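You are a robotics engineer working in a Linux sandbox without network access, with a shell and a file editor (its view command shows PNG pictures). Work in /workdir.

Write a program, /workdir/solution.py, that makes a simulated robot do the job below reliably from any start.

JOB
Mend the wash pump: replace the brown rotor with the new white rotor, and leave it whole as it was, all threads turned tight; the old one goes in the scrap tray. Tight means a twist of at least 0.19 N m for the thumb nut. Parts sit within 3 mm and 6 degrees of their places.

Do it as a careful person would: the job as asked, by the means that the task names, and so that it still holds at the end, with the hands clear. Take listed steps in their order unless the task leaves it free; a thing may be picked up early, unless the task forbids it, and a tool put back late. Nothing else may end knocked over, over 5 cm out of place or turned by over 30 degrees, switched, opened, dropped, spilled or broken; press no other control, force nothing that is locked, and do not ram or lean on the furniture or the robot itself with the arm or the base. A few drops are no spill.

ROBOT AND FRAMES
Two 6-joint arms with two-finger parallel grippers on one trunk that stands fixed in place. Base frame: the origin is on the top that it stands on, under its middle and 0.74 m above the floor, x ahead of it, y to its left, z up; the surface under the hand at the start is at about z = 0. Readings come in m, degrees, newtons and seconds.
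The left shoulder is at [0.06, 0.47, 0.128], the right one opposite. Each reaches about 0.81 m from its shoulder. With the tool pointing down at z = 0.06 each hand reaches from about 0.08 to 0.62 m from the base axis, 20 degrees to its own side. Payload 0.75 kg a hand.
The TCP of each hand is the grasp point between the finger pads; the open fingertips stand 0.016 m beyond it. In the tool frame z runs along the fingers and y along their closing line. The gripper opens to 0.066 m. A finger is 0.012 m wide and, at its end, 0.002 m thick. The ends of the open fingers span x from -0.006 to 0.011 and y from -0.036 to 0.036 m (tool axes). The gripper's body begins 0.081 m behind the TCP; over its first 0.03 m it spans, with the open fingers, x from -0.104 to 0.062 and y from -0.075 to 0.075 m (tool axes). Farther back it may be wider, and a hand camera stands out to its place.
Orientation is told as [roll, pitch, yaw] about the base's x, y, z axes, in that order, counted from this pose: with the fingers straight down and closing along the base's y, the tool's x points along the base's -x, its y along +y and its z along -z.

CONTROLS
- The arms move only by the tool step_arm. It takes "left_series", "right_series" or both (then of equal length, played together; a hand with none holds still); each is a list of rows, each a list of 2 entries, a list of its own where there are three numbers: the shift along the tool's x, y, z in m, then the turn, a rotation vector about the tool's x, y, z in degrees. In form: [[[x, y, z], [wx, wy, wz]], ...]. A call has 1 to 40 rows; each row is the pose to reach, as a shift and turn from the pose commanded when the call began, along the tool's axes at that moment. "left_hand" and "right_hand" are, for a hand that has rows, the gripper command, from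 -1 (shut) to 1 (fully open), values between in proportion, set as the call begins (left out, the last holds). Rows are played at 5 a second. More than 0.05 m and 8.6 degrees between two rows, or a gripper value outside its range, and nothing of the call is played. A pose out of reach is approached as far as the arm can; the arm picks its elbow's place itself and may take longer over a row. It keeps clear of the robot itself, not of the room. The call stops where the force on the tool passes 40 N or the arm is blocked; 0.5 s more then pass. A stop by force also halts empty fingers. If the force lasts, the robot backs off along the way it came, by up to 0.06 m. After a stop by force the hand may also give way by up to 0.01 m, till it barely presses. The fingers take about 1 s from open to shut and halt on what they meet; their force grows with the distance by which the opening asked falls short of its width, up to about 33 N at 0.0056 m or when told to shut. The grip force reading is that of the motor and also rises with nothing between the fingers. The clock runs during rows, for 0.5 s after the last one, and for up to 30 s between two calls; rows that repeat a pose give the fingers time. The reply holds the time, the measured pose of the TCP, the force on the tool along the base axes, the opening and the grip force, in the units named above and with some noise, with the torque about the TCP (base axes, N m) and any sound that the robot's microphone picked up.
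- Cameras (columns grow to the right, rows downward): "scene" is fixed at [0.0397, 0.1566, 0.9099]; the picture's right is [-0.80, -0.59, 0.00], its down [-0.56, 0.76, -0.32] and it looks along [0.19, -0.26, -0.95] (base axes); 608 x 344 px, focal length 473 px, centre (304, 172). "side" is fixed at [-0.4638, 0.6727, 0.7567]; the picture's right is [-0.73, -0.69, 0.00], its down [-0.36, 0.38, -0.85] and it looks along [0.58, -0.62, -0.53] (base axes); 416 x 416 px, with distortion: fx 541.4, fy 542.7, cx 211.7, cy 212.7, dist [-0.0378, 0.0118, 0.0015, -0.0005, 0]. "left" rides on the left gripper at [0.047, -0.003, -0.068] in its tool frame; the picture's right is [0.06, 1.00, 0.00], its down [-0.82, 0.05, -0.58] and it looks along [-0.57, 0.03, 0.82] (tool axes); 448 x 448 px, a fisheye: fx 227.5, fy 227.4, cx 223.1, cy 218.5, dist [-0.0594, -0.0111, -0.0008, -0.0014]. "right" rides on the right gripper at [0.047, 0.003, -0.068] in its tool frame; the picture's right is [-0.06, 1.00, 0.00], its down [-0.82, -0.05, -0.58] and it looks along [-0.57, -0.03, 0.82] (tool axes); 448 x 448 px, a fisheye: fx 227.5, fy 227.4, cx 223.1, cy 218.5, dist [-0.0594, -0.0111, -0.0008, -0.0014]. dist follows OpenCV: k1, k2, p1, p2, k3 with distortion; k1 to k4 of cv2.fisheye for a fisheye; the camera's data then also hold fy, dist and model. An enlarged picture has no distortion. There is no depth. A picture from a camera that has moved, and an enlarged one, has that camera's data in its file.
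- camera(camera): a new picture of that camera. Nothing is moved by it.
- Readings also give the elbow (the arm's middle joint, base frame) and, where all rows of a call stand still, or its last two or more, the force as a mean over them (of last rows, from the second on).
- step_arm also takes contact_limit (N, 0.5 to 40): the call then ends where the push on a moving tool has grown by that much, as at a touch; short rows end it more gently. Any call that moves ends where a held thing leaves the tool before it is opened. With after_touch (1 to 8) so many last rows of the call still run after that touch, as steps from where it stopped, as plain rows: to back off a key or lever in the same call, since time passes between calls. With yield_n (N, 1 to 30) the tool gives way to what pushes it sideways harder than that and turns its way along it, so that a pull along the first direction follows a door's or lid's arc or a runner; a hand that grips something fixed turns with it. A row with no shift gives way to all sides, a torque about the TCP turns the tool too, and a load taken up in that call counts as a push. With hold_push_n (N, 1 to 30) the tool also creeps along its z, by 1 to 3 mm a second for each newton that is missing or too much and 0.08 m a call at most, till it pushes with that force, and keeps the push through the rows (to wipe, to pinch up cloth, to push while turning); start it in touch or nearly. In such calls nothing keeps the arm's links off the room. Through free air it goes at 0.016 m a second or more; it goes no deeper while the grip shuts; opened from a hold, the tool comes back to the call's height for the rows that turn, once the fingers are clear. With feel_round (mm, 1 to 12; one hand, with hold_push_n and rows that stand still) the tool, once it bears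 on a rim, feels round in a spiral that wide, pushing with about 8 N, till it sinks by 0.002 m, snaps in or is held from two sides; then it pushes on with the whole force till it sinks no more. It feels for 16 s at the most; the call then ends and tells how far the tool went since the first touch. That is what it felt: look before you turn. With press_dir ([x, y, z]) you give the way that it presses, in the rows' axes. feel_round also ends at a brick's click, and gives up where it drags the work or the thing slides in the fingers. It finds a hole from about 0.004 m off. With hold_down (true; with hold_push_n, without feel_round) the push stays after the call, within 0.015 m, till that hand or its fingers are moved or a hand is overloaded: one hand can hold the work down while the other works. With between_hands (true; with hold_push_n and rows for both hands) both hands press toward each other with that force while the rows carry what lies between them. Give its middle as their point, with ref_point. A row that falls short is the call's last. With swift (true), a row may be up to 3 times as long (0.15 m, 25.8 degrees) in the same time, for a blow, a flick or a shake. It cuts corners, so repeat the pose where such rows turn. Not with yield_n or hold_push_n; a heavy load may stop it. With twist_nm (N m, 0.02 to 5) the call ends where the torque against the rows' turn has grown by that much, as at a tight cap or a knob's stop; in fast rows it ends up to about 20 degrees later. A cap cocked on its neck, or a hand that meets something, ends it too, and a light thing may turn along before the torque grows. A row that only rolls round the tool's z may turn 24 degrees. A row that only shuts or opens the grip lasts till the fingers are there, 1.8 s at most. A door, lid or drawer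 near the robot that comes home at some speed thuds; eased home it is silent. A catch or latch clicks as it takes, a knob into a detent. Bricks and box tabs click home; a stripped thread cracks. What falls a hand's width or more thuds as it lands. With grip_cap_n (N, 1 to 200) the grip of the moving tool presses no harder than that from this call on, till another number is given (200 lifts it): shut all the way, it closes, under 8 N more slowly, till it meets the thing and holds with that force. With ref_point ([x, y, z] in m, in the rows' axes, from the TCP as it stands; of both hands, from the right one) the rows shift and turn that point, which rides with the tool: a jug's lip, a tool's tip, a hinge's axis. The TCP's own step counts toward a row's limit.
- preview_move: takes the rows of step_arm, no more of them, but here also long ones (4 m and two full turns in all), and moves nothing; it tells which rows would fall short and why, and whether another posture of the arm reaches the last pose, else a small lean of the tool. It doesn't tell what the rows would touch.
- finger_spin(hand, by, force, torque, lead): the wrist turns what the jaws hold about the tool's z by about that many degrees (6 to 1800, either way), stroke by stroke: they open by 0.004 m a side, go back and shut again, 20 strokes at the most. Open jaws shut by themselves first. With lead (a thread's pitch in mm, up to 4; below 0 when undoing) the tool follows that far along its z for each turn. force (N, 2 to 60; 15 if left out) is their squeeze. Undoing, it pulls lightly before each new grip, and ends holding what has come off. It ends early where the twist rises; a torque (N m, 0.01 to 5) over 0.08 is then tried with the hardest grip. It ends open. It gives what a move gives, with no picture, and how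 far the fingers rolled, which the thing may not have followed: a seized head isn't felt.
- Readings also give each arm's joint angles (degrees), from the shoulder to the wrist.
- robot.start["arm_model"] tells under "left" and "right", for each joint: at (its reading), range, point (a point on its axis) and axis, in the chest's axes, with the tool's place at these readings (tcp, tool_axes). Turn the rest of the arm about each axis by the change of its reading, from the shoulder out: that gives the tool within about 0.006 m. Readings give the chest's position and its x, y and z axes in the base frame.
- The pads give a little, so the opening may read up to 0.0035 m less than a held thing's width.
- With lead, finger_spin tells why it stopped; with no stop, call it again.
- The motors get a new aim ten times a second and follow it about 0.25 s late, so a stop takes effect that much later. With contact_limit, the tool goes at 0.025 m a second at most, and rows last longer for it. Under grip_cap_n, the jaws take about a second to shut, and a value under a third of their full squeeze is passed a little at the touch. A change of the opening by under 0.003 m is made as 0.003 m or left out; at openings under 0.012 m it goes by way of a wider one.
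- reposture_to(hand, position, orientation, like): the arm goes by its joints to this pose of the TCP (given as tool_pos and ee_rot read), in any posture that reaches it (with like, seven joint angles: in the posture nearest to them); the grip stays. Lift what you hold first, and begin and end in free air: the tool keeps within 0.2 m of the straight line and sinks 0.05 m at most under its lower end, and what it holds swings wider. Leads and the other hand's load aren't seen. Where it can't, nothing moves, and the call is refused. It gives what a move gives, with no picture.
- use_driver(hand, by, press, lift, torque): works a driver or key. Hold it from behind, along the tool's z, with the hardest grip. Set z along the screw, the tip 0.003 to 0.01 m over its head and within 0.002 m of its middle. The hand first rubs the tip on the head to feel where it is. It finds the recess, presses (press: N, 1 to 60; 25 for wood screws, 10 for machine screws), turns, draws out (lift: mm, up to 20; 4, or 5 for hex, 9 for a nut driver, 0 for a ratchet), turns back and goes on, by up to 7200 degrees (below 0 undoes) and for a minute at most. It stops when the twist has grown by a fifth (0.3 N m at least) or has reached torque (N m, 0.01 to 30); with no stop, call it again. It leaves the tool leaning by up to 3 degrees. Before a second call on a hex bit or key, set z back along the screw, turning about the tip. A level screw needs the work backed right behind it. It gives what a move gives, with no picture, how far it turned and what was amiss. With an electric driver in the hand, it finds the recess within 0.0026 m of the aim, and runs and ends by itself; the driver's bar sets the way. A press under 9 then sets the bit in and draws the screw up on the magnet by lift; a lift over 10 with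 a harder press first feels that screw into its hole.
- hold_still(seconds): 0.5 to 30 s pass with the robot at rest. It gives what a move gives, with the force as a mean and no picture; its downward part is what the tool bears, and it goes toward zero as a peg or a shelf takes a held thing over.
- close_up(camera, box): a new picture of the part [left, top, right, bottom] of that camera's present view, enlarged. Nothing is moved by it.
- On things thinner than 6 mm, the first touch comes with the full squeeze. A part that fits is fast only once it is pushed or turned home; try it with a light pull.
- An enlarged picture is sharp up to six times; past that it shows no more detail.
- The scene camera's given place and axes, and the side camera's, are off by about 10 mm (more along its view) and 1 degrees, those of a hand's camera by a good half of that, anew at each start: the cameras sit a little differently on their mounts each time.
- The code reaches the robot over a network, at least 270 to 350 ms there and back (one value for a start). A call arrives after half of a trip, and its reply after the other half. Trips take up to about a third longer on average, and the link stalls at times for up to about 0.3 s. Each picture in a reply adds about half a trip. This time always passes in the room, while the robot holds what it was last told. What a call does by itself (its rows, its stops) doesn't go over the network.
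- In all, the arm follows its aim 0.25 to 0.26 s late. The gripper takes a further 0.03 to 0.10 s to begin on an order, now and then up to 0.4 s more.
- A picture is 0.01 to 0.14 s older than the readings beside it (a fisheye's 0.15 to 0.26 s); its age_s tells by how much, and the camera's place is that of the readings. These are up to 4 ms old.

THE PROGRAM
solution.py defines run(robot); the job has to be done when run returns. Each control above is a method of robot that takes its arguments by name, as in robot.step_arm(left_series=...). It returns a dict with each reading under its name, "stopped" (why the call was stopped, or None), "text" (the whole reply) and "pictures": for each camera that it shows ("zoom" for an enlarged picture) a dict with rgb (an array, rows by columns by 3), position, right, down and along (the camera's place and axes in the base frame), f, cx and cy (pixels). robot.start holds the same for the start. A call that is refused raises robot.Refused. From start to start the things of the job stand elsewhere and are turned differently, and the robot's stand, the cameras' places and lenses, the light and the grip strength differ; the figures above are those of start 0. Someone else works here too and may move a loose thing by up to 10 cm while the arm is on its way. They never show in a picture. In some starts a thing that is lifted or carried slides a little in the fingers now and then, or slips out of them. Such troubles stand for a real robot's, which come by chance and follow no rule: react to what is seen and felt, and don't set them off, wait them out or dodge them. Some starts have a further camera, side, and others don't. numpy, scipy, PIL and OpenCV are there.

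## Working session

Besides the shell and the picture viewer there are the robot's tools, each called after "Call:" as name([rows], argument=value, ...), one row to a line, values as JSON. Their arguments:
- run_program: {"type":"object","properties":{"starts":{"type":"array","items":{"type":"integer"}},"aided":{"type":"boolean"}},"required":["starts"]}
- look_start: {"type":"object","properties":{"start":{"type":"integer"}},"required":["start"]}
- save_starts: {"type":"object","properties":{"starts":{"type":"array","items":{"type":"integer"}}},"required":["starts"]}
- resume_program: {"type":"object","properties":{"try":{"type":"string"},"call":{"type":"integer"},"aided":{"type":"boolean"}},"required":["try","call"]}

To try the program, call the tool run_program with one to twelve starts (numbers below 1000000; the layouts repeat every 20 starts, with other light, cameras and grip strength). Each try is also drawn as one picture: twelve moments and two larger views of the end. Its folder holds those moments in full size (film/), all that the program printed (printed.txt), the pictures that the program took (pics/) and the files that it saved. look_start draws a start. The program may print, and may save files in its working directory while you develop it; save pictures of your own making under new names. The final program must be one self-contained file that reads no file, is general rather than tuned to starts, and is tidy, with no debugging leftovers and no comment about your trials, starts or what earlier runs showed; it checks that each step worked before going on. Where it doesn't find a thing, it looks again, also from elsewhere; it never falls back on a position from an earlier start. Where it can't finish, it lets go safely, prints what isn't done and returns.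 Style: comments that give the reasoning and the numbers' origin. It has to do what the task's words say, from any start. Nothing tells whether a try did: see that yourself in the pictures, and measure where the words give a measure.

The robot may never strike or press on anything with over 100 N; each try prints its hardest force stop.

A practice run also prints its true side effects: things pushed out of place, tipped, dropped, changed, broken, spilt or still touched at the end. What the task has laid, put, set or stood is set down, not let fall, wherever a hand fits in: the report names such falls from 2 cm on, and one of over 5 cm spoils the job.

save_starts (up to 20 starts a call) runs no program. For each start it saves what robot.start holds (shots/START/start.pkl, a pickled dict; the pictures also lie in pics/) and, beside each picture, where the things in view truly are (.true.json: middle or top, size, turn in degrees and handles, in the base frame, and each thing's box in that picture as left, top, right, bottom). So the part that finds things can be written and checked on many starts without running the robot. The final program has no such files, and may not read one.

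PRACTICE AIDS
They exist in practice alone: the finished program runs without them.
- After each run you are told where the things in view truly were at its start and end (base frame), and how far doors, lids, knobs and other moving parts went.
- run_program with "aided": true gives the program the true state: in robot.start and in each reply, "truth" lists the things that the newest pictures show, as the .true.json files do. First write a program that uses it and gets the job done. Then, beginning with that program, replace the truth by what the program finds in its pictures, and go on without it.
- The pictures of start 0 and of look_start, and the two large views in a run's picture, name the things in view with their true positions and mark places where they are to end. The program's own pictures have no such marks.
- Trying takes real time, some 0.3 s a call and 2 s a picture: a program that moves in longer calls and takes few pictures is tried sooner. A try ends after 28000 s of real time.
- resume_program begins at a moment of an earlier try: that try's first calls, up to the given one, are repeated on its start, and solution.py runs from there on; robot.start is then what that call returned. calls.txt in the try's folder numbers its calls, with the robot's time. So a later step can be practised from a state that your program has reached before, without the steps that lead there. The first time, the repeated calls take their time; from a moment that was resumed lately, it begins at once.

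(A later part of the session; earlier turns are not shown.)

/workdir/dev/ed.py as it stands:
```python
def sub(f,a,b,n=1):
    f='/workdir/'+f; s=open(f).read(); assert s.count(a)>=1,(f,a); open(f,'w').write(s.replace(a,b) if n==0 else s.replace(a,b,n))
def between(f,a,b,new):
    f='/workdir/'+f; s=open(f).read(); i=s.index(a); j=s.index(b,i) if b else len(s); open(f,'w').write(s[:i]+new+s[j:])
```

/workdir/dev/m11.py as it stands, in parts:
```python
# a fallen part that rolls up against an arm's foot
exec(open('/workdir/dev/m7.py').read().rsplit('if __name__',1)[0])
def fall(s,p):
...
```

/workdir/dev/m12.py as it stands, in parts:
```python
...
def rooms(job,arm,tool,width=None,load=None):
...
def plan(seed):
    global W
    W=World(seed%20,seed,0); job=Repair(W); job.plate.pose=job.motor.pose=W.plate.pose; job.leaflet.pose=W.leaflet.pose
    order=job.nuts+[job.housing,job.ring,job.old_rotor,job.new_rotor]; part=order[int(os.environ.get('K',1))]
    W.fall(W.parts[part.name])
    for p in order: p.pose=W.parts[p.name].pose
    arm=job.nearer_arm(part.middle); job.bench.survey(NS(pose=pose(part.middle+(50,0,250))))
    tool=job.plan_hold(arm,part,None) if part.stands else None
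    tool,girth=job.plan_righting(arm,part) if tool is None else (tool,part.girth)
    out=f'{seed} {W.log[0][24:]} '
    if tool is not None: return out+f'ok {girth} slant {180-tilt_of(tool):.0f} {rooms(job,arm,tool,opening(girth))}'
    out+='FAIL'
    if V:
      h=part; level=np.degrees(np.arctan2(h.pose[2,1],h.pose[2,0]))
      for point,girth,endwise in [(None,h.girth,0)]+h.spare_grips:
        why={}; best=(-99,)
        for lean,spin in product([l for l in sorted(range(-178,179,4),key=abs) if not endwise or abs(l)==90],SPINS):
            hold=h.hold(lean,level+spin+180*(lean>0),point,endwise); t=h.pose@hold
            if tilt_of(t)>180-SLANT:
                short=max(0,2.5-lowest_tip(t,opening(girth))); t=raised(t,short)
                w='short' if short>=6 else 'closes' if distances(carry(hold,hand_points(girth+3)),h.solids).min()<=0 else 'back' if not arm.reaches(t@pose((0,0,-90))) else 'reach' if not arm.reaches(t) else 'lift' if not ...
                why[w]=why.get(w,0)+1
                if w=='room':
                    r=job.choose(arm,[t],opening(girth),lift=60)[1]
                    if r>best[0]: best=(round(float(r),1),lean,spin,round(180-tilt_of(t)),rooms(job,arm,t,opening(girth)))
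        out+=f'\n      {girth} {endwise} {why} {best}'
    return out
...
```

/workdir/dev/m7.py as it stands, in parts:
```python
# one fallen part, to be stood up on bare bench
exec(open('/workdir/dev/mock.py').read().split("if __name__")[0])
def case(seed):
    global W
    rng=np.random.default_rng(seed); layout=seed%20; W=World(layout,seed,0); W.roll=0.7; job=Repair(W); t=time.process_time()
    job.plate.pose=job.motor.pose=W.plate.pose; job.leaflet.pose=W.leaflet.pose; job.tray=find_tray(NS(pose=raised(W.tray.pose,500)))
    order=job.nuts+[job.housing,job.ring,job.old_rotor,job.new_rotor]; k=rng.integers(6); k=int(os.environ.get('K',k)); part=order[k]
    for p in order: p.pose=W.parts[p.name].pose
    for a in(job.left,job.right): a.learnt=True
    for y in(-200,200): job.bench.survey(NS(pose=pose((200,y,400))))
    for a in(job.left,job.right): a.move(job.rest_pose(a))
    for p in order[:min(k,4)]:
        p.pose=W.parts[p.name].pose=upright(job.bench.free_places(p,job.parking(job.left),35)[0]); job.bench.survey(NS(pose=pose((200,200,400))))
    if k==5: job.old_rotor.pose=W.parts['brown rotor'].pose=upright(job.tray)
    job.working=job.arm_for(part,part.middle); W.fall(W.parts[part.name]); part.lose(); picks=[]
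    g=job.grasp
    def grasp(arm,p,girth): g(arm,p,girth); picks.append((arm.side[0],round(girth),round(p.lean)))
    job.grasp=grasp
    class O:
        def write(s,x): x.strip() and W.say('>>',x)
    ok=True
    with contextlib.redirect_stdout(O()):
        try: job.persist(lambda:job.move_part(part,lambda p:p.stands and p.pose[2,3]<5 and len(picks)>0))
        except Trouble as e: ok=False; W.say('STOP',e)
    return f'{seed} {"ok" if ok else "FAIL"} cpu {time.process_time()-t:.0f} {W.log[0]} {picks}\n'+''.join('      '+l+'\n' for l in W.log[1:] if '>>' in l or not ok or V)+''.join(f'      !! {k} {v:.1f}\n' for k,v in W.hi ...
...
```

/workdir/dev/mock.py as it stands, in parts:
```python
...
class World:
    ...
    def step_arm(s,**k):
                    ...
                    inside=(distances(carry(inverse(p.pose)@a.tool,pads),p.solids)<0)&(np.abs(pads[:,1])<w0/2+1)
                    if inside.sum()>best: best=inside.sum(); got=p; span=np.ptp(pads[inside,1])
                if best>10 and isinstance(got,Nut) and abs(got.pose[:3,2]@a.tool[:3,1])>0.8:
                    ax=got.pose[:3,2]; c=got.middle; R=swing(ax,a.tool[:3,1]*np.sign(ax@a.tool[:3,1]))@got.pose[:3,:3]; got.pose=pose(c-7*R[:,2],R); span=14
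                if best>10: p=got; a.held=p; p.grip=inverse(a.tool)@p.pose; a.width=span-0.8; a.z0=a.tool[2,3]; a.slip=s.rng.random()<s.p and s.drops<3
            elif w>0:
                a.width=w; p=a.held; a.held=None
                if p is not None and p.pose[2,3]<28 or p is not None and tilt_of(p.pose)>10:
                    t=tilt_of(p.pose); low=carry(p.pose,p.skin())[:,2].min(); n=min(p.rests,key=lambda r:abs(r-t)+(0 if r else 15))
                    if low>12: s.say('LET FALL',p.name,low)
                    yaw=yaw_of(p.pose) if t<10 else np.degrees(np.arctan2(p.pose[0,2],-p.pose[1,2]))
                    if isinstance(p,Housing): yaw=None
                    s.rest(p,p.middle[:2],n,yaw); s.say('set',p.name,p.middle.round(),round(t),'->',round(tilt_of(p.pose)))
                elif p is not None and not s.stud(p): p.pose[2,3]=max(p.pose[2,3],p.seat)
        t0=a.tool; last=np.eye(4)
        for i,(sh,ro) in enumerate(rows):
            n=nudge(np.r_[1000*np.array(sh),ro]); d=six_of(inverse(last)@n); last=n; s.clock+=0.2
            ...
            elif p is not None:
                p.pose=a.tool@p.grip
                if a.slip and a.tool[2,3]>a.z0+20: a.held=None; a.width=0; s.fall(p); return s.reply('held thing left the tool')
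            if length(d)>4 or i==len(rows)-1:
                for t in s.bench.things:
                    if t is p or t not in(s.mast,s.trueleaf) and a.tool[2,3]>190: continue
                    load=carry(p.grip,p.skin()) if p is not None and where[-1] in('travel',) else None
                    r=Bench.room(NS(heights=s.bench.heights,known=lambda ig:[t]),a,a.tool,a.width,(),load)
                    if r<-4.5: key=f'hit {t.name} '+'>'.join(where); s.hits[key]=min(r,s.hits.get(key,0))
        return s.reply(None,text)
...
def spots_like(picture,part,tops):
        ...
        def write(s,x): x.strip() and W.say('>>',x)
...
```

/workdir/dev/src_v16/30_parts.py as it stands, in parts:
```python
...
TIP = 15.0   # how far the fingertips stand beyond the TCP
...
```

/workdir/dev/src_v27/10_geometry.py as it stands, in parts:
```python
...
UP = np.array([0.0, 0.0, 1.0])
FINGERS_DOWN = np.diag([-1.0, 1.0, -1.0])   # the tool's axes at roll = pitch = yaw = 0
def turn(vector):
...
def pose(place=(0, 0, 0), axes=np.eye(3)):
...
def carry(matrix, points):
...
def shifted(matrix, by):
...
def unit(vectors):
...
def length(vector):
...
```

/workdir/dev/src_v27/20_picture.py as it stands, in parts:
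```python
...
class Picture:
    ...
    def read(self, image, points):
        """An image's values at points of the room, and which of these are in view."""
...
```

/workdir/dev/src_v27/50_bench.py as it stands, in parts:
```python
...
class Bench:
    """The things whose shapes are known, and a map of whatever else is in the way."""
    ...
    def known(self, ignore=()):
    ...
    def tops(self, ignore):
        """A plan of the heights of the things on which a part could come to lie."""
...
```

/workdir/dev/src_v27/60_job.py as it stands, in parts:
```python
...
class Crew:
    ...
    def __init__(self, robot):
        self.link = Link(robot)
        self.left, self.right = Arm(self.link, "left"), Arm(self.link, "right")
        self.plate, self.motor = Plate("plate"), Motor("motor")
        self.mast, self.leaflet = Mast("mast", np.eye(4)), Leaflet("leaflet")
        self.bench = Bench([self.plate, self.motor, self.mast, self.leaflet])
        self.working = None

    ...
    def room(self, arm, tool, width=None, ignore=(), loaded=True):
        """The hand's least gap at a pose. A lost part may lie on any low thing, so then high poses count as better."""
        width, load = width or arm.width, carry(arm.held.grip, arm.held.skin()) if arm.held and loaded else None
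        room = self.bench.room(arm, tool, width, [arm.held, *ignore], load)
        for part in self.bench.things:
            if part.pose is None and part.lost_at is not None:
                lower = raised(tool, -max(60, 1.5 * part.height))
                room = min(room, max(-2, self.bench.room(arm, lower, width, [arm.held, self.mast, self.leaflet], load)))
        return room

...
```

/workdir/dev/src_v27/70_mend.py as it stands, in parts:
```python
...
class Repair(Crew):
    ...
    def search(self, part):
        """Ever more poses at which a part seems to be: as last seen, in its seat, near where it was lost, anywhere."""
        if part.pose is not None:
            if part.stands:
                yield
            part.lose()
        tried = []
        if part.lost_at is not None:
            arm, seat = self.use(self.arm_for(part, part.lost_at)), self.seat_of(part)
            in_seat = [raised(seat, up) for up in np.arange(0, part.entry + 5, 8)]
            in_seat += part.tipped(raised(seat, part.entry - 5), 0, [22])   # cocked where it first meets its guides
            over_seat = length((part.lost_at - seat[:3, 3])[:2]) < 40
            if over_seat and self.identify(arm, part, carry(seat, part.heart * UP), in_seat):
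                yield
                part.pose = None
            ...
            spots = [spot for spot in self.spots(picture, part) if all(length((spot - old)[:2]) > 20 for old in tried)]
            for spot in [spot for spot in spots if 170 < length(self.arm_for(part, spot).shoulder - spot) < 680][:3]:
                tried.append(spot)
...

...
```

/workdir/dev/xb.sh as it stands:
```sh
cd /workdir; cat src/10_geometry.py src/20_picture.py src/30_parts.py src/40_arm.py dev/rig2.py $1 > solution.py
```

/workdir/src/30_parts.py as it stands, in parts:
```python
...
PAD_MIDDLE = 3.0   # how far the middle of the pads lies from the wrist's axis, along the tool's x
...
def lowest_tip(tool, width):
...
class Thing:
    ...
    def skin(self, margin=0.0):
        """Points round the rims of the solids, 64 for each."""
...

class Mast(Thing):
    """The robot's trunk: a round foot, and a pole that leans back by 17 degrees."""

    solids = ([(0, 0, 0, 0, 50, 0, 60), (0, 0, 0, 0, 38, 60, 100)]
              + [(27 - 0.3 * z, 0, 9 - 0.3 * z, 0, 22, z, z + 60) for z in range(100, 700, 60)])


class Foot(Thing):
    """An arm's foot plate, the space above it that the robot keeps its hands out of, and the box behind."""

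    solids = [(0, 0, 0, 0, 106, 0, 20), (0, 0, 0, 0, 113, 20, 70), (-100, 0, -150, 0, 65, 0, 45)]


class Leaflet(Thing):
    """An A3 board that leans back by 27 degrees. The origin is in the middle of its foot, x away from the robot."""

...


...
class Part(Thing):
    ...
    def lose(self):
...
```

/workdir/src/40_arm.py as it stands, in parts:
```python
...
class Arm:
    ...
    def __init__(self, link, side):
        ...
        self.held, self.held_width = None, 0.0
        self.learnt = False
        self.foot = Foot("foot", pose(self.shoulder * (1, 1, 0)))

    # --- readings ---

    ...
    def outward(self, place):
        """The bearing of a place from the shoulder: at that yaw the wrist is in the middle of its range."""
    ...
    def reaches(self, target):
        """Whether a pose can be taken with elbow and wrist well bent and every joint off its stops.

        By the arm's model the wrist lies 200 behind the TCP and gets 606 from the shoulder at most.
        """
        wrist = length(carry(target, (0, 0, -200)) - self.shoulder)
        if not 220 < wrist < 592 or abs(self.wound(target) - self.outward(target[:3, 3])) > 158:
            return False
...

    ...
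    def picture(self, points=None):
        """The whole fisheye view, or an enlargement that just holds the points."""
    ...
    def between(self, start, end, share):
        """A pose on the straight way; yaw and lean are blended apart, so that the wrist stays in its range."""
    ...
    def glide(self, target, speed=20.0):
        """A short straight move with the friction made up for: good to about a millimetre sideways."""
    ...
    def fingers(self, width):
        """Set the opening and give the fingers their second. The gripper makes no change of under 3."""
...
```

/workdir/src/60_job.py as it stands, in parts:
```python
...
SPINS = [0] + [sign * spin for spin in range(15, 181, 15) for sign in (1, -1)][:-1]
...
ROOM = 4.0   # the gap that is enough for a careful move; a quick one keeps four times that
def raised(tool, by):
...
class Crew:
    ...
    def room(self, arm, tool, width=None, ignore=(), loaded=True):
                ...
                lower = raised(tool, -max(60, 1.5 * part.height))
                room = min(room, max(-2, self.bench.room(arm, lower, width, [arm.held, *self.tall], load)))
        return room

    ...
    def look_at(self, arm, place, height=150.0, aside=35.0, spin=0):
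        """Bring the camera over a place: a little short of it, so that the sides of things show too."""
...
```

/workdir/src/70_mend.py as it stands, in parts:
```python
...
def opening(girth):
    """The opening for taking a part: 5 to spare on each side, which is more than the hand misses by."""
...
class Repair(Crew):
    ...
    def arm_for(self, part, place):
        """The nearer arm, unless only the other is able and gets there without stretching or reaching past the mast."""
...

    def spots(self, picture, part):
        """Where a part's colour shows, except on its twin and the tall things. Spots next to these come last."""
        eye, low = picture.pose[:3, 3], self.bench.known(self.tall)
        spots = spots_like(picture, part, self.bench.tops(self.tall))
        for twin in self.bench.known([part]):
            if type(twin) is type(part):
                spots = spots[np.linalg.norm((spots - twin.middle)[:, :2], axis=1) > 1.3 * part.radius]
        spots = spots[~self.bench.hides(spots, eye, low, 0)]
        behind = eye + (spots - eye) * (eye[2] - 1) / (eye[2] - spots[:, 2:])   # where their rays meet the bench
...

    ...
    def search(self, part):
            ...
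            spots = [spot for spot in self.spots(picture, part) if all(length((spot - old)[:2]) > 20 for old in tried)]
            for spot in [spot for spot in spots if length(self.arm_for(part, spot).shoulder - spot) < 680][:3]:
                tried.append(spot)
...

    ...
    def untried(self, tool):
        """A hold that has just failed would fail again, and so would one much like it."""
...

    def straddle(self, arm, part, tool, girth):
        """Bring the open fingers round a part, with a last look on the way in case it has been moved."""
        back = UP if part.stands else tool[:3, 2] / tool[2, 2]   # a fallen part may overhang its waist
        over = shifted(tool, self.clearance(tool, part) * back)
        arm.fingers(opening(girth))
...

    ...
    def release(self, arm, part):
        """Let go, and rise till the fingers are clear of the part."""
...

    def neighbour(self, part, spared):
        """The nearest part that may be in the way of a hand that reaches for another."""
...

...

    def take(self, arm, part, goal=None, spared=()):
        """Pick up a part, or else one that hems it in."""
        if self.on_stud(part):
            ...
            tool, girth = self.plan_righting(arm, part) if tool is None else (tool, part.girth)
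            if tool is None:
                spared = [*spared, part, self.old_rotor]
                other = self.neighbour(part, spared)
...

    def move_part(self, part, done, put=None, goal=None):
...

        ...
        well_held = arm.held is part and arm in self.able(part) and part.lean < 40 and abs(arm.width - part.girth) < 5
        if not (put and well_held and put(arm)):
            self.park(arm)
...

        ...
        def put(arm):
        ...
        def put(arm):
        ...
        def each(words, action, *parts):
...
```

```bash
cd /workdir; cp dev/src_v27/*.py src/; cat > /tmp/p.py <<'E'
exec(open('/workdir/dev/ed.py').read())
between('src/30_parts.py','class Mast(Thing):','class Leaflet','''class Mast(Thing):
    """The robot's trunk: a round foot, and a pole that leans back by 17 degrees."""

    solids = ([(0, 0, 0, 0, 50, 0, 60), (0, 0, 0, 0, 38, 60, 100)]
              + [(27 - 0.3 * z, 0, 9 - 0.3 * z, 0, 22, z, z + 60) for z in range(100, 700, 60)])


class Foot(Thing):
    """An arm's foot plate, the space over it that the robot keeps its hands out of, and the box behind it."""

    solids = [(0, 0, 0, 0, 106, 0, 20), (0, 0, 0, 0, 113, 20, 70), (-100, 0, -150, 0, 65, 0, 45)]


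''')
between('src/70_mend.py','    def spots(self','        for twin in','''    def spots(self, picture, part):
        """Where a part's colour shows, except on its twin and on tall things that have it too; next to those, last."""
        eye, feet = picture.pose[:3, 3], [self.left.foot, self.right.foot]
        spots = spots_like(picture, part, self.bench.tops(self.tall))
        others = self.bench.known(self.tall) + ([] if part is self.housing else feet)
''')
sub('src/70_mend.py','eye, low, 0)','eye, others, 0)',0)
sub('src/70_mend.py','if 170 < length(self.arm_for(part, spot).shoulder - spot) < 680]','if length(self.arm_for(part, spot).shoulder - spot) < 680]')
sub('src/60_job.py','''        self.bench = Bench([self.plate, self.motor, self.mast, self.leaflet])''','''        self.tall = [self.mast, self.leaflet, self.left.foot, self.right.foot]   # no part comes to lie on these
        self.bench = Bench([self.plate, self.motor, *self.tall])''')
sub('src/60_job.py','[arm.held, self.mast, self.leaflet], load','[arm.held, *self.tall], load')
open('/workdir/src/60_job.py','a').write('''        for each in (self.left, self.right):
            each.foot.pose = pose((each.shoulder if each.learnt else carry(self.mast.pose, each.shoulder)) * (1, 1, 0))
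''')
sub('src/40_arm.py','''        self.learnt = False

''','''        self.learnt = False
        self.foot = Foot("foot", pose(self.shoulder * (1, 1, 0)))

''')
sub('src/70_mend.py','''    def straddle(self, arm, part, tool, girth):
        """Bring the open fingers round a part, with a last look on the way in case it has been moved."""
        back = UP if part.stands else tool[:3, 2] / tool[2, 2]   # a fallen part may overhang its waist
''','''    def straddle(self, arm, part, tool, girth, aslant=False):
        """Bring the open fingers round a part, with a last look on the way in case it has been moved."""
        back = tool[:3, 2] / tool[2, 2] if aslant or not part.stands else UP   # a fallen part may overhang its waist
''')
sub('src/70_mend.py','''    def neighbour(self''','''    def slide_clear(self, arm, part):
        """Slide a part that lies against something into the open. Tells whether the fingers fit round it at all.

        The hand slants in from the open side, pinches the part however it lies, and draws it 60 that way.
        """
        best, most = None, -ROOM
        for lean, spin in product((40, -40, 20, -20), SPINS):
            axes = turn([0, 0, arm.outward(part.middle) + spin]) @ turn([0, lean, 0]) @ FINGERS_DOWN
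            girth, way = np.ptp(carry(part.pose, part.skin()) @ axes[:, 1]), -60 * unit(axes[:, 2] * (1, 1, 0)) + UP
            tool = pose(part.middle, axes) @ pose((-PAD_MIDDLE, 0, 3 - TIP))
            tool = raised(tool, max(0.0, 2.5 - lowest_tip(tool, opening(girth))))
            stations = [tool, tool @ pose((0, 0, -50)), shifted(tool, way / 2), shifted(tool, way)]
            room = min(self.room(arm, station, opening(girth)) for station in stations)
            if room > most + 0.5 and self.untried(tool) and all(map(arm.reaches, stations)):
                best, most = (tool, girth, way), room
        if best is None:
            return False
        tool, girth, way = best
        self.failed_holds.append(tool)
        self.straddle(arm, part, tool, girth, aslant=True)
        arm.fingers(0)
        arm.glide(shifted(arm.tool, way))
        part.pose = shifted(part.pose, way)
        self.release(arm, part)
        self.look_at(arm, part.middle, 200)
        part.lose()
        return True

    def neighbour(self''')
sub('src/70_mend.py','''        """Pick up a part, or else one that hems it in."""''','''        """Pick up a part. If it is hemmed in, slide it clear or pick up its neighbour instead."""''')
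sub('src/70_mend.py','''            if tool is None:
                spared =''','''            if tool is None and self.slide_clear(arm, part):
                return
            if tool is None:
                spared =''')
sub('src/70_mend.py','''        if not (put and well_held and put(arm)):''','''        if arm.held and not (put and well_held and put(arm)):''')
sub('dev/m7.py',"job.grasp=grasp\n","job.grasp=grasp; sc=job.slide_clear\n    def slide(arm,p): r=sc(arm,p); picks.append(f'slide {r}'); return r\n    job.slide_clear=slide\n")
sub('dev/m7.py',"len(picks)>0","any(type(x) is tuple for x in picks)")
sub('dev/mock.py',"key=f'hit {t.name} '","key='hit bench ' if r==Bench.room(NS(heights=s.bench.heights,known=lambda ig:[]),a,a.tool,a.width,(),load) else f'hit {t.name} '; key=key")
E
python /tmp/p.py; time K=1 OMP_NUM_THREADS=1 python dev/m11.py 0:40 2>&1 | cut -c1-220
```

```text
0 ok cpu 8 2 DROP second thumb nut [ 159. -408.    7.] tilt 0 top out 90 r 117 [('r', 24, 26)]
1 ok cpu 8 2 DROP second thumb nut [ 40. 355.   7.] tilt 0 top out 90 r 117 [('l', 24, 26)]
2 ok cpu 46 2 DROP second thumb nut [ 154. -405.   12.] tilt 90 top out 168 r 114 ['slide True', ('r', 24, 90), ('r', 14, 90), ('r', 24, 82)]
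      !! hit bench park>set_down>release -5.7
3 FAIL cpu 236 2 DROP second thumb nut [ 160. -416.   12.] tilt 90 top out 170 r 113 ['slide True', ('r', 24, 90), ('r', 24, 82), ('r', 24, 90), ('r', 24, 82), ('r', 24, 90), ('r', 24, 82), ('r', 24, 90), ('r', 24, 82), 
      30 set second thumb nut [ 212. -387.   12.] 90 -> 90
      59 set second thumb nut [216. -96.  12.] 51 -> 90
      90 set second thumb nut [216. -48.  12.] 43 -> 90
      121 set second thumb nut [216. -96.  12.] 51 -> 90
      152 set second thumb nut [216. -48.  12.] 43 -> 90
      183 set second thumb nut [216. -96.  12.] 51 -> 90
      214 set second thumb nut [216. -48.  12.] 43 -> 90
      245 set second thumb nut [216. -96.  12.] 51 -> 90
      276 set second thumb nut [216. -48.  12.] 43 -> 90
      307 set second thumb nut [216. -96.  12.] 51 -> 90
      338 set second thumb nut [216. -48.  12.] 43 -> 90
      369 set second thumb nut [216. -96.  12.] 51 -> 90
      400 set second thumb nut [216. -48.  12.] 43 -> 90
      431 set second thumb nut [216. -96.  12.] 51 -> 90
      462 set second thumb nut [216. -48.  12.] 43 -> 90
      493 set second thumb nut [216. -96.  12.] 51 -> 90
      524 set second thumb nut [216. -48.  12.] 43 -> 90
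      555 set second thumb nut [216. -96.  12.] 51 -> 90
      586 set second thumb nut [216. -48.  12.] 43 -> 90
      617 set second thumb nut [216. -96.  12.] 51 -> 90
      648 set second thumb nut [216. -48.  12.] 43 -> 90
      679 set second thumb nut [216. -96.  12.] 51 -> 90
      710 set second thumb nut [216. -48.  12.] 43 -> 90
      741 set second thumb nut [216. -96.  12.] 51 -> 90
      772 set second thumb nut [216. -48.  12.] 43 -> 90
      776 STOP attempt after attempt has failed
      !! hit tray park>set_down -5.9
4 FAIL cpu 12 2 DROP second thumb nut [ 125. -373.    7.] tilt 180 top out 90 r 117 ['slide False', 'slide False', 'slide False']
      22 >> there is no room to take the second thumb nut; trying again
      36 >> there is no room to take the second thumb nut; trying again
      50 STOP there is no room to take the second thumb nut
5 ok cpu 10 2 DROP second thumb nut [  68. -357.   12.] tilt 90 top out 10 r 113 ['slide True', ('r', 24, 50)]
      !! hit bench park>set_down -6.5
6 ok cpu 11 2 DROP second thumb nut [151. 396.   7.] tilt 0 top out 90 r 117 ['slide True', ('l', 24, 12)]
7 ok cpu 11 2 DROP second thumb nut [  50. -353.    7.] tilt 0 top out 90 r 117 ['slide True', ('r', 24, 12)]
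8 ok cpu 21 2 DROP second thumb nut [  32. -357.   12.] tilt 90 top out 79 r 116 ['slide True', ('r', 24, 46)]
      !! hit bench park>set_down -5.3
9 FAIL cpu 76 2 DROP second thumb nut [157. 405.   7.] tilt 180 top out 90 r 117 ['slide True', ('l', 24, 134)]
      32 set second thumb nut [207. 372.   7.] 180 -> 180
      56 >> there is no free place for the second thumb nut; trying again
      57 >> there is no free place for the second thumb nut; trying again
      58 STOP there is no free place for the second thumb nut
10 ok cpu 15 2 DROP second thumb nut [ 165. -419.    7.] tilt 180 top out 90 r 117 [('r', 24, 138), ('r', 24, 58)]
11 FAIL cpu 13 2 DROP second thumb nut [125. 378.  12.] tilt 90 top out 179 r 112 ['slide False', 'slide False', 'slide False']
      19 >> there is no room to take the second thumb nut; trying again
      32 >> there is no room to take the second thumb nut; trying again
      45 STOP there is no room to take the second thumb nut
12 ok cpu 15 2 DROP second thumb nut [  40. -353.   12.] tilt 90 top out 122 r 118 ['slide True', ('r', 24, 46)]
13 ok cpu 25 2 DROP second thumb nut [  59. -353.    7.] tilt 180 top out 90 r 117 ['slide True', ('r', 24, 134), ('r', 24, 62)]
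14 FAIL cpu 11 2 DROP second thumb nut [147. 394.  12.] tilt 90 top out 156 r 116 ['slide False', 'slide False', 'slide False']
      19 >> there is no room to take the second thumb nut; trying again
      32 >> there is no room to take the second thumb nut; trying again
      45 STOP there is no room to take the second thumb nut
15 ok cpu 15 2 DROP second thumb nut [  67. -355.   12.] tilt 90 top out 53 r 115 ['slide True', ('r', 24, 46)]
16 ok cpu 8 2 DROP second thumb nut [ 138. -383.    7.] tilt 0 top out 90 r 117 [('r', 24, 26)]
17 ok cpu 18 2 DROP second thumb nut [ 169. -428.    7.] tilt 180 top out 90 r 117 [('r', 24, 138), ('r', 24, 62)]
18 FAIL cpu 10 2 DROP second thumb nut [  87. -357.   12.] tilt 90 top out 66 r 116 ['slide False', 'slide False', 'slide False']
      21 >> there is no room to take the second thumb nut; trying again
      33 >> there is no room to take the second thumb nut; trying again
      45 STOP there is no room to take the second thumb nut
19 ok cpu 31 2 DROP second thumb nut [  45. -355.   12.] tilt 90 top out 89 r 116 [('r', 14, 90), ('r', 24, 62)]
      !! hit bench park>set_down -4.6
      !! hit bench park>set_down>release -5.7
20 FAIL cpu 12 2 DROP second thumb nut [ 133. -379.   12.] tilt 90 top out 97 r 117 ['slide False', 'slide False', 'slide False']
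      22 >> there is no room to take the second thumb nut; trying again
      34 >> there is no room to take the second thumb nut; trying again
      46 STOP there is no room to take the second thumb nut
21 FAIL cpu 11 2 DROP second thumb nut [109. 363.  12.] tilt 90 top out 129 r 118 ['slide False', 'slide False', 'slide False']
      20 >> there is no room to take the second thumb nut; trying again
      33 >> there is no room to take the second thumb nut; trying again
      46 STOP there is no room to take the second thumb nut
22 ok cpu 23 2 DROP second thumb nut [ 166. -421.   12.] tilt 90 top out 83 r 116 ['slide True', ('r', 24, 46)]
23 ok cpu 17 2 DROP second thumb nut [101. 363.  12.] tilt 90 top out 25 r 114 ['slide True', ('l', 24, 46)]
24 FAIL cpu 11 2 DROP second thumb nut [141. 388.  12.] tilt 90 top out 162 r 115 ['slide False', 'slide False', 'slide False']
      21 >> there is no room to take the second thumb nut; trying again
      35 >> there is no room to take the second thumb nut; trying again
      49 STOP there is no room to take the second thumb nut
25 ok cpu 16 2 DROP second thumb nut [ 173. -460.   12.] tilt 90 top out 17 r 113 ['slide True', ('r', 24, 46)]
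26 ok cpu 15 2 DROP second thumb nut [ 162. -415.   12.] tilt 90 top out 94 r 117 ['slide True', ('r', 24, 46)]
      !! hit tray take>slide_clear -7.6
      !! hit tray take>slide_clear>release -9.4
27 ok cpu 9 2 DROP second thumb nut [151. 403.  12.] tilt 90 top out 10 r 113 ['slide True', ('l', 24, 54)]
      !! hit bench park>set_down -4.7
28 ok cpu 23 2 DROP second thumb nut [  53. -353.    7.] tilt 180 top out 90 r 117 [('r', 24, 138), ('l', 24, 102), ('l', 24, 46)]
29 FAIL cpu 12 2 DROP second thumb nut [ 125. -375.   12.] tilt 90 top out 41 r 115 ['slide False', 'slide False', 'slide False']
      20 >> there is no room to take the second thumb nut; trying again
      32 >> there is no room to take the second thumb nut; trying again
      44 STOP there is no room to take the second thumb nut
30 ok cpu 10 2 DROP second thumb nut [136. 386.  12.] tilt 90 top out 9 r 113 ['slide True', ('l', 24, 50)]
      !! hit bench park>set_down -5.1
31 ok cpu 33 2 DROP second thumb nut [ 175. -446.    7.] tilt 180 top out 90 r 117 ['slide True', ('r', 24, 134), ('l', 14, 90), ('l', 24, 46)]
      !! hit bench park>set_down>release -5.6
32 FAIL cpu 11 2 DROP second thumb nut [ 113. -370.   12.] tilt 90 top out 16 r 114 ['slide False', 'slide False', 'slide False']
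      21 >> there is no room to take the second thumb nut; trying again
      33 >> there is no room to take the second thumb nut; trying again
      45 STOP there is no room to take the second thumb nut
33 FAIL cpu 11 2 DROP second thumb nut [ 113. -371.   12.] tilt 90 top out 175 r 112 ['slide False', 'slide False', 'slide False']
      22 >> there is no room to take the second thumb nut; trying again
      36 >> there is no room to take the second thumb nut; trying again
      50 STOP there is no room to take the second thumb nut
34 ok cpu 21 2 DROP second thumb nut [ 56. 354.  12.] tilt 90 top out 90 r 116 [('l', 14, 90), ('l', 24, 46)]
      !! hit bench park>set_down>release -5.7
35 FAIL cpu 13 2 DROP second thumb nut [134. 380.  12.] tilt 90 top out 63 r 116 ['slide False', 'slide False', 'slide False']
      19 >> there is no room to take the second thumb nut; trying again
      32 >> there is no room to take the second thumb nut; trying again
      45 STOP there is no room to take the second thumb nut
36 ok cpu 14 2 DROP second thumb nut [143. 388.  12.] tilt 90 top out 83 r 117 ['slide True', ('l', 24, 46)]
37 ok cpu 10 2 DROP second thumb nut [ 96. 364.  12.] tilt 90 top out 6 r 113 ['slide True', ('l', 24, 50)]
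      !! hit bench park>set_down -5.7
38 ok cpu 22 2 DROP second thumb nut [160. 413.  12.] tilt 90 top out 161 r 115 ['slide True', ('l', 24, 86), ('l', 24, 70)]
39 FAIL cpu 14 2 DROP second thumb nut [ 120. -370.    7.] tilt 0 top out 90 r 117 ['slide False', 'slide False', 'slide False']
      22 >> there is no room to take the second thumb nut; trying again
      26 >> there is no room to take the second thumb nut; trying again
      30 STOP there is no room to take the second thumb nut
real	7m40.330s
user	15m8.483s
sys	0m0.434s
```

```bash
cd /workdir; python - <<'E'
exec(open('/workdir/dev/ed.py').read())
sub('dev/mock.py',"key=lambda r:abs(r-t)+(0 if r else 15))","key=lambda r:abs(r-t)+(0 if r else -20 if isinstance(p,Nut) else 15))")
between('dev/m12.py',"    out+='FAIL'","    return out",'''    best=[]
    for lean, spin in product((40, -40, 20, -20), SPINS):
            axes = turn([0, 0, arm.outward(part.middle) + spin]) @ turn([0, lean, 0]) @ FINGERS_DOWN
            girth, way = np.ptp(carry(part.pose, part.skin()) @ axes[:, 1]), -60 * unit(axes[:, 2] * (1, 1, 0)) + UP
            tool = pose(part.middle, axes) @ pose((-PAD_MIDDLE, 0, 3 - TIP))
            tool = raised(tool, max(0.0, 2.5 - lowest_tip(tool, opening(girth))))
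            stations = [tool, tool @ pose((0, 0, -50)), shifted(tool, way / 2), shifted(tool, way)]
            room = min(job.room(arm, station, opening(girth)) for station in stations)
            if (lean,spin) in((40,0),(20,0)) or room>-4: out+=f'\\n    {lean} {spin} {room:.1f} {[bool(arm.reaches(s)) for s in stations]} {[rooms(job,arm,s,opening(girth)) for s in stations]}'
''')
E
OMP_NUM_THREADS=1 python dev/m12.py 4 11 14 18 20 39 2>&1 | cut -c1-260
```

```text
4 [ 125. -373.    7.] tilt 180 top out 90 r 117 
    40 0 -26.5 [True, True, True, True] [{'foot': 5.4, 'second thumb nut': 5.4, 'map': 2.5}, {}, {'map': 3.0}, {'map': -26.5}]
    -40 165 -1.1 [False, False, False, False] [{'foot': -1.1, 'second thumb nut': 5.4, 'map': 2.5}, {}, {'map': 3.0}, {'map': 3.5}]
    -40 -165 -1.1 [False, False, False, False] [{'foot': -1.1, 'second thumb nut': 5.4, 'map': 2.5}, {}, {'map': 3.0}, {'map': 3.5}]
    -40 180 2.5 [False, False, False, False] [{'foot': 4.1, 'second thumb nut': 5.4, 'map': 2.5}, {}, {'map': 3.0}, {'map': 3.5}]
    20 0 2.3 [False, True, True, True] [{'foot': 2.3, 'second thumb nut': 5.3, 'map': 2.5}, {}, {'map': 3.0}, {'map': 3.5}]
    20 15 -3.2 [False, True, True, True] [{'foot': -3.2, 'second thumb nut': 5.3, 'map': 2.5}, {}, {'map': 3.0}, {'map': 3.5}]
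    20 -15 -3.2 [False, True, True, True] [{'foot': -3.2, 'second thumb nut': 5.3, 'map': 2.5}, {}, {'map': 3.0}, {'map': 3.5}]
    -20 180 0.0 [False, False, False, False] [{'foot': 0.0, 'second thumb nut': 5.3, 'map': 2.5}, {}, {'map': 3.0}, {'map': 3.5}]
11 [125. 378.  12.] tilt 90 top out 179 r 112 
    40 0 -7.0 [True, True, True, True] [{'second thumb nut': 5.7, 'map': 6.7}, {'first thumb nut': 7.0}, {'plate': 7.6, 'map': 7.2}, {'plate': -0.3, 'motor': -2.0, 'first thumb nut': 6.1, 'housing': -7.0, 'map': 7.7}]
    -40 180 -0.4 [False, False, False, False] [{'second thumb nut': 5.7, 'map': 6.5}, {}, {'map': 7.0}, {'first thumb nut': 9.5, 'map': 7.5}]
    20 0 -3.2 [False, True, True, True] [{'second thumb nut': 5.7, 'map': 7.7}, {}, {'map': 8.2}, {'map': 8.7}]
14 [147. 394.  12.] tilt 90 top out 156 r 116 
    40 0 -5.5 [True, True, True, True] [{'second thumb nut': 4.7, 'map': 6.7}, {'motor': 3.6, 'first thumb nut': -5.5, 'housing': 8.9}, {'motor': 3.7, 'housing': -0.0, 'map': 7.2}, {'plate': -0.3, 'motor': 1.8, 'first thumb nut': -4.8, 'housing': -3.1, 'map': 
    40 15 -0.9 [True, True, True, True] [{'second thumb nut': 5.5, 'map': 6.7}, {}, {'map': 7.2}, {'map': 7.7}]
    -40 165 -2.1 [False, False, False, False] [{'second thumb nut': 4.9, 'map': 6.5}, {}, {'map': 7.0}, {'first thumb nut': 8.5, 'map': 7.5}]
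    -40 -165 -2.2 [False, False, False, False] [{'second thumb nut': 5.4, 'map': 6.5}, {}, {'map': 7.0}, {'map': 7.5}]
    -40 180 -3.6 [False, False, False, False] [{'second thumb nut': 4.7, 'map': 6.5}, {}, {'map': 7.0}, {'motor': 5.6, 'first thumb nut': -3.6, 'housing': 1.6, 'map': 7.5}]
    20 0 0.6 [False, True, True, True] [{'second thumb nut': 4.7, 'map': 7.7}, {}, {'map': 8.2}, {'first thumb nut': 9.1, 'map': 8.7}]
    -20 180 -0.9 [False, False, False, False] [{'second thumb nut': 4.8, 'map': 7.6}, {}, {'map': 8.1}, {'map': 8.6}]
18 [  87. -357.   12.] tilt 90 top out 66 r 116 
    40 0 -22.8 [True, True, True, True] [{'foot': 2.2, 'second thumb nut': 5.1, 'map': -0.4}, {}, {'map': -22.8}, {'map': -22.3}]
    -40 165 -1.6 [False, False, False, False] [{'foot': -1.6, 'second thumb nut': 3.9, 'map': 6.5}, {}, {'map': 7.0}, {'map': 7.5}]
    -40 -165 -1.4 [False, False, False, False] [{'foot': -1.4, 'second thumb nut': 5.9, 'map': 6.5}, {}, {'map': 7.0}, {'map': 7.5}]
    20 0 0.8 [False, True, True, True] [{'foot': 0.8, 'second thumb nut': 5.1, 'map': 7.7}, {}, {'map': 8.2}, {'map': 8.7}]
    20 15 -3.4 [False, True, True, True] [{'foot': -3.4, 'second thumb nut': 5.8, 'map': 7.7}, {}, {'map': 8.2}, {'map': 8.7}]
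    20 -15 -3.5 [False, True, True, True] [{'foot': -3.5, 'second thumb nut': 4.0, 'map': 7.7}, {}, {'map': 8.2}, {'map': 8.7}]
    -20 180 -0.7 [False, False, False, False] [{'foot': -0.7, 'second thumb nut': 5.2, 'map': 7.6}, {}, {'map': 8.1}, {'map': 8.6}]
20 [ 133. -379.   12.] tilt 90 top out 97 r 117 
    40 0 -22.3 [True, True, True, True] [{'foot': 2.2, 'second thumb nut': 5.7, 'map': 6.7}, {}, {'map': 0.1}, {'map': -22.3}]
    -40 165 -1.1 [False, False, False, False] [{'foot': -1.1, 'second thumb nut': 5.6, 'map': 6.5}, {}, {'map': 7.0}, {'map': 7.5}]
    -40 -165 -1.2 [False, False, False, False] [{'foot': -1.2, 'second thumb nut': 5.3, 'map': 6.5}, {}, {'map': 7.0}, {'map': 7.5}]
    -40 180 1.5 [False, False, False, False] [{'foot': 1.5, 'second thumb nut': 5.7, 'map': 6.5}, {}, {'map': 7.0}, {'map': 7.5}]
    20 0 0.7 [False, True, True, True] [{'foot': 0.7, 'second thumb nut': 5.7, 'map': 7.7}, {}, {'map': 8.2}, {'map': 8.7}]
    20 15 -3.3 [False, True, True, True] [{'foot': -3.3, 'second thumb nut': 5.1, 'map': 7.7}, {}, {'map': 8.2}, {'map': 8.7}]
    20 -15 -3.3 [False, True, True, True] [{'foot': -3.3, 'second thumb nut': 5.6, 'map': 7.7}, {}, {'map': 8.2}, {'map': 8.7}]
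    -20 180 -0.8 [False, False, False, False] [{'foot': -0.8, 'second thumb nut': 5.7, 'map': 7.6}, {}, {'map': 8.1}, {'map': 8.6}]
39 [ 120. -370.    7.] tilt 0 top out 90 r 117 
    40 0 -26.5 [True, True, True, True] [{'foot': 5.4, 'second thumb nut': 5.4, 'map': 2.5}, {}, {'map': -4.0}, {'map': -26.5}]
    -40 165 -1.1 [False, False, False, False] [{'foot': -1.1, 'second thumb nut': 5.4, 'map': 2.5}, {}, {'map': 3.0}, {'map': 3.5}]
    -40 -165 -1.1 [False, False, False, False] [{'foot': -1.1, 'second thumb nut': 5.4, 'map': 2.5}, {}, {'map': 3.0}, {'map': 3.5}]
    -40 180 2.5 [False, False, False, False] [{'foot': 4.2, 'second thumb nut': 5.4, 'map': 2.5}, {}, {'map': 3.0}, {'map': 3.5}]
    20 0 2.4 [False, True, True, True] [{'foot': 2.4, 'second thumb nut': 5.3, 'map': 2.5}, {}, {'map': 3.0}, {'map': 3.5}]
    20 15 -3.1 [False, True, True, True] [{'foot': -3.1, 'second thumb nut': 5.3, 'map': 2.5}, {}, {'map': 3.0}, {'map': 3.5}]
    20 -15 -3.1 [False, True, True, True] [{'foot': -3.1, 'second thumb nut': 5.3, 'map': 2.5}, {}, {'map': 3.0}, {'map': 3.5}]
    -20 180 0.1 [False, False, False, False] [{'foot': 0.1, 'second thumb nut': 5.3, 'map': 2.5}, {}, {'map': 3.0}, {'map': 3.5}]
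```

```bash
cd /workdir; python - <<'E'
exec(open('/workdir/dev/ed.py').read())
sub('src/40_arm.py','if not 220 < wrist','if not 200 < wrist')
sub('src/40_arm.py','''gets 606 from the shoulder at most.
''','''gets 606 from the shoulder at most.
        Nearer than 200, the hand meets the arm's own base.
''')
sub('src/70_mend.py','product((40, -40, 20, -20), SPINS)','product((40, 30, 20, -40, -20), SPINS)')
sub('src/70_mend.py','-60 * unit(axes','-40 * unit(axes')
sub('src/70_mend.py','draws it 60 that way','draws it 40 that way')
sub('src/70_mend.py','tool @ pose((0, 0, -50)), shifted(tool, way / 2), shifted(tool, way)]','tool @ pose((0, 0, -45)), shifted(tool, way), raised(shifted(tool, way), 35)]')
E
time K=1 OMP_NUM_THREADS=1 python dev/m11.py 0:40 2>&1 | grep -v "hit bench" | cut -c1-200
```

```text
0 ok cpu 6 2 DROP second thumb nut [ 159. -408.    7.] tilt 0 top out 90 r 117 [('r', 24, 24)]
1 ok cpu 7 2 DROP second thumb nut [ 40. 355.   7.] tilt 0 top out 90 r 117 [('l', 24, 24)]
2 ok cpu 23 2 DROP second thumb nut [ 154. -405.   12.] tilt 90 top out 168 r 114 ['slide True', ('r', 24, 94)]
3 ok cpu 16 2 DROP second thumb nut [ 160. -416.   12.] tilt 90 top out 170 r 113 ['slide True', ('r', 24, 94)]
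4 ok cpu 27 2 DROP second thumb nut [ 125. -373.    7.] tilt 180 top out 90 r 117 ['slide True', ('r', 24, 134), ('r', 24, 62)]
5 ok cpu 11 2 DROP second thumb nut [  68. -357.   12.] tilt 90 top out 10 r 113 ['slide True', ('r', 24, 50)]
6 ok cpu 7 2 DROP second thumb nut [151. 396.   7.] tilt 0 top out 90 r 117 [('l', 24, 24)]
7 ok cpu 6 2 DROP second thumb nut [  50. -353.    7.] tilt 0 top out 90 r 117 [('r', 24, 24)]
8 ok cpu 19 2 DROP second thumb nut [  32. -357.   12.] tilt 90 top out 79 r 116 ['slide True', ('r', 24, 46)]
9 FAIL cpu 182 2 DROP second thumb nut [157. 405.   7.] tilt 180 top out 90 r 117 ['slide True', ('l', 24, 134), 'slide False', ('l', 24, 0), 'slide False', 'slide False', 'slide False']
      32 set second thumb nut [191. 383.   7.] 180 -> 180
      63 set second thumb nut [152.  80.  12.] 95 -> 90
      103 set first thumb nut [152. 176.   7.] 0 -> 0
      119 >> there is no room to take the second thumb nut; trying again
      133 >> there is no room to take the second thumb nut; trying again
      147 STOP there is no room to take the second thumb nut
10 ok cpu 11 2 DROP second thumb nut [ 165. -419.    7.] tilt 180 top out 90 r 117 [('r', 24, 138), ('r', 24, 74)]
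11 ok cpu 20 2 DROP second thumb nut [125. 378.  12.] tilt 90 top out 179 r 112 ['slide True', ('l', 24, 98), ('l', 24, 62)]
12 ok cpu 16 2 DROP second thumb nut [  40. -353.   12.] tilt 90 top out 122 r 118 ['slide True', ('r', 24, 50)]
13 ok cpu 27 2 DROP second thumb nut [  59. -353.    7.] tilt 180 top out 90 r 117 ['slide True', ('r', 24, 134), ('r', 24, 62)]
14 ok cpu 10 2 DROP second thumb nut [147. 394.  12.] tilt 90 top out 156 r 116 ['slide True', ('l', 24, 86)]
15 ok cpu 16 2 DROP second thumb nut [  67. -355.   12.] tilt 90 top out 53 r 115 ['slide True', ('r', 24, 46)]
16 ok cpu 6 2 DROP second thumb nut [ 138. -383.    7.] tilt 0 top out 90 r 117 [('r', 24, 24)]
17 ok cpu 19 2 DROP second thumb nut [ 169. -428.    7.] tilt 180 top out 90 r 117 [('r', 24, 138), ('r', 24, 62)]
18 ok cpu 21 2 DROP second thumb nut [  87. -357.   12.] tilt 90 top out 66 r 116 ['slide True', ('r', 24, 46)]
19 ok cpu 32 2 DROP second thumb nut [  45. -355.   12.] tilt 90 top out 89 r 116 [('r', 14, 90), ('r', 24, 62)]
20 ok cpu 18 2 DROP second thumb nut [ 133. -379.   12.] tilt 90 top out 97 r 117 ['slide True', ('r', 24, 46)]
21 ok cpu 13 2 DROP second thumb nut [109. 363.  12.] tilt 90 top out 129 r 118 ['slide True', ('l', 24, 78)]
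22 ok cpu 26 2 DROP second thumb nut [ 166. -421.   12.] tilt 90 top out 83 r 116 ['slide True', ('r', 24, 46)]
23 ok cpu 19 2 DROP second thumb nut [101. 363.  12.] tilt 90 top out 25 r 114 ['slide True', ('l', 24, 46)]
24 ok cpu 15 2 DROP second thumb nut [141. 388.  12.] tilt 90 top out 162 r 115 ['slide True', ('l', 24, 94)]
25 ok cpu 18 2 DROP second thumb nut [ 173. -460.   12.] tilt 90 top out 17 r 113 ['slide True', ('r', 24, 46)]
26 ok cpu 19 2 DROP second thumb nut [ 162. -415.   12.] tilt 90 top out 94 r 117 ['slide True', ('r', 24, 46)]
27 ok cpu 10 2 DROP second thumb nut [151. 403.  12.] tilt 90 top out 10 r 113 ['slide True', ('l', 24, 50)]
28 ok cpu 26 2 DROP second thumb nut [  53. -353.    7.] tilt 180 top out 90 r 117 [('r', 24, 138), ('l', 24, 102), ('l', 24, 46)]
29 ok cpu 17 2 DROP second thumb nut [ 125. -375.   12.] tilt 90 top out 41 r 115 ['slide True', ('r', 24, 50)]
30 ok cpu 11 2 DROP second thumb nut [136. 386.  12.] tilt 90 top out 9 r 113 ['slide True', ('l', 24, 50)]
31 ok cpu 40 2 DROP second thumb nut [ 175. -446.    7.] tilt 180 top out 90 r 117 ['slide True', ('r', 24, 134), ('l', 14, 90), ('l', 24, 46)]
32 ok cpu 14 2 DROP second thumb nut [ 113. -370.   12.] tilt 90 top out 16 r 114 ['slide True', ('r', 24, 62)]
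33 ok cpu 21 2 DROP second thumb nut [ 113. -371.   12.] tilt 90 top out 175 r 112 ['slide True', ('r', 24, 94)]
34 ok cpu 22 2 DROP second thumb nut [ 56. 354.  12.] tilt 90 top out 90 r 116 [('l', 14, 90), ('l', 24, 46)]
35 ok cpu 19 2 DROP second thumb nut [134. 380.  12.] tilt 90 top out 63 r 116 ['slide True', ('l', 24, 46)]
36 ok cpu 15 2 DROP second thumb nut [143. 388.  12.] tilt 90 top out 83 r 117 ['slide True', ('l', 24, 46)]
37 ok cpu 11 2 DROP second thumb nut [ 96. 364.  12.] tilt 90 top out 6 r 113 ['slide True', ('l', 24, 50)]
38 ok cpu 17 2 DROP second thumb nut [160. 413.  12.] tilt 90 top out 161 r 115 ['slide True', ('l', 24, 90)]
39 ok cpu 7 2 DROP second thumb nut [ 120. -370.    7.] tilt 0 top out 90 r 117 [('r', 24, 24)]
real	7m9.749s
user	14m4.647s
sys	0m0.358s
```

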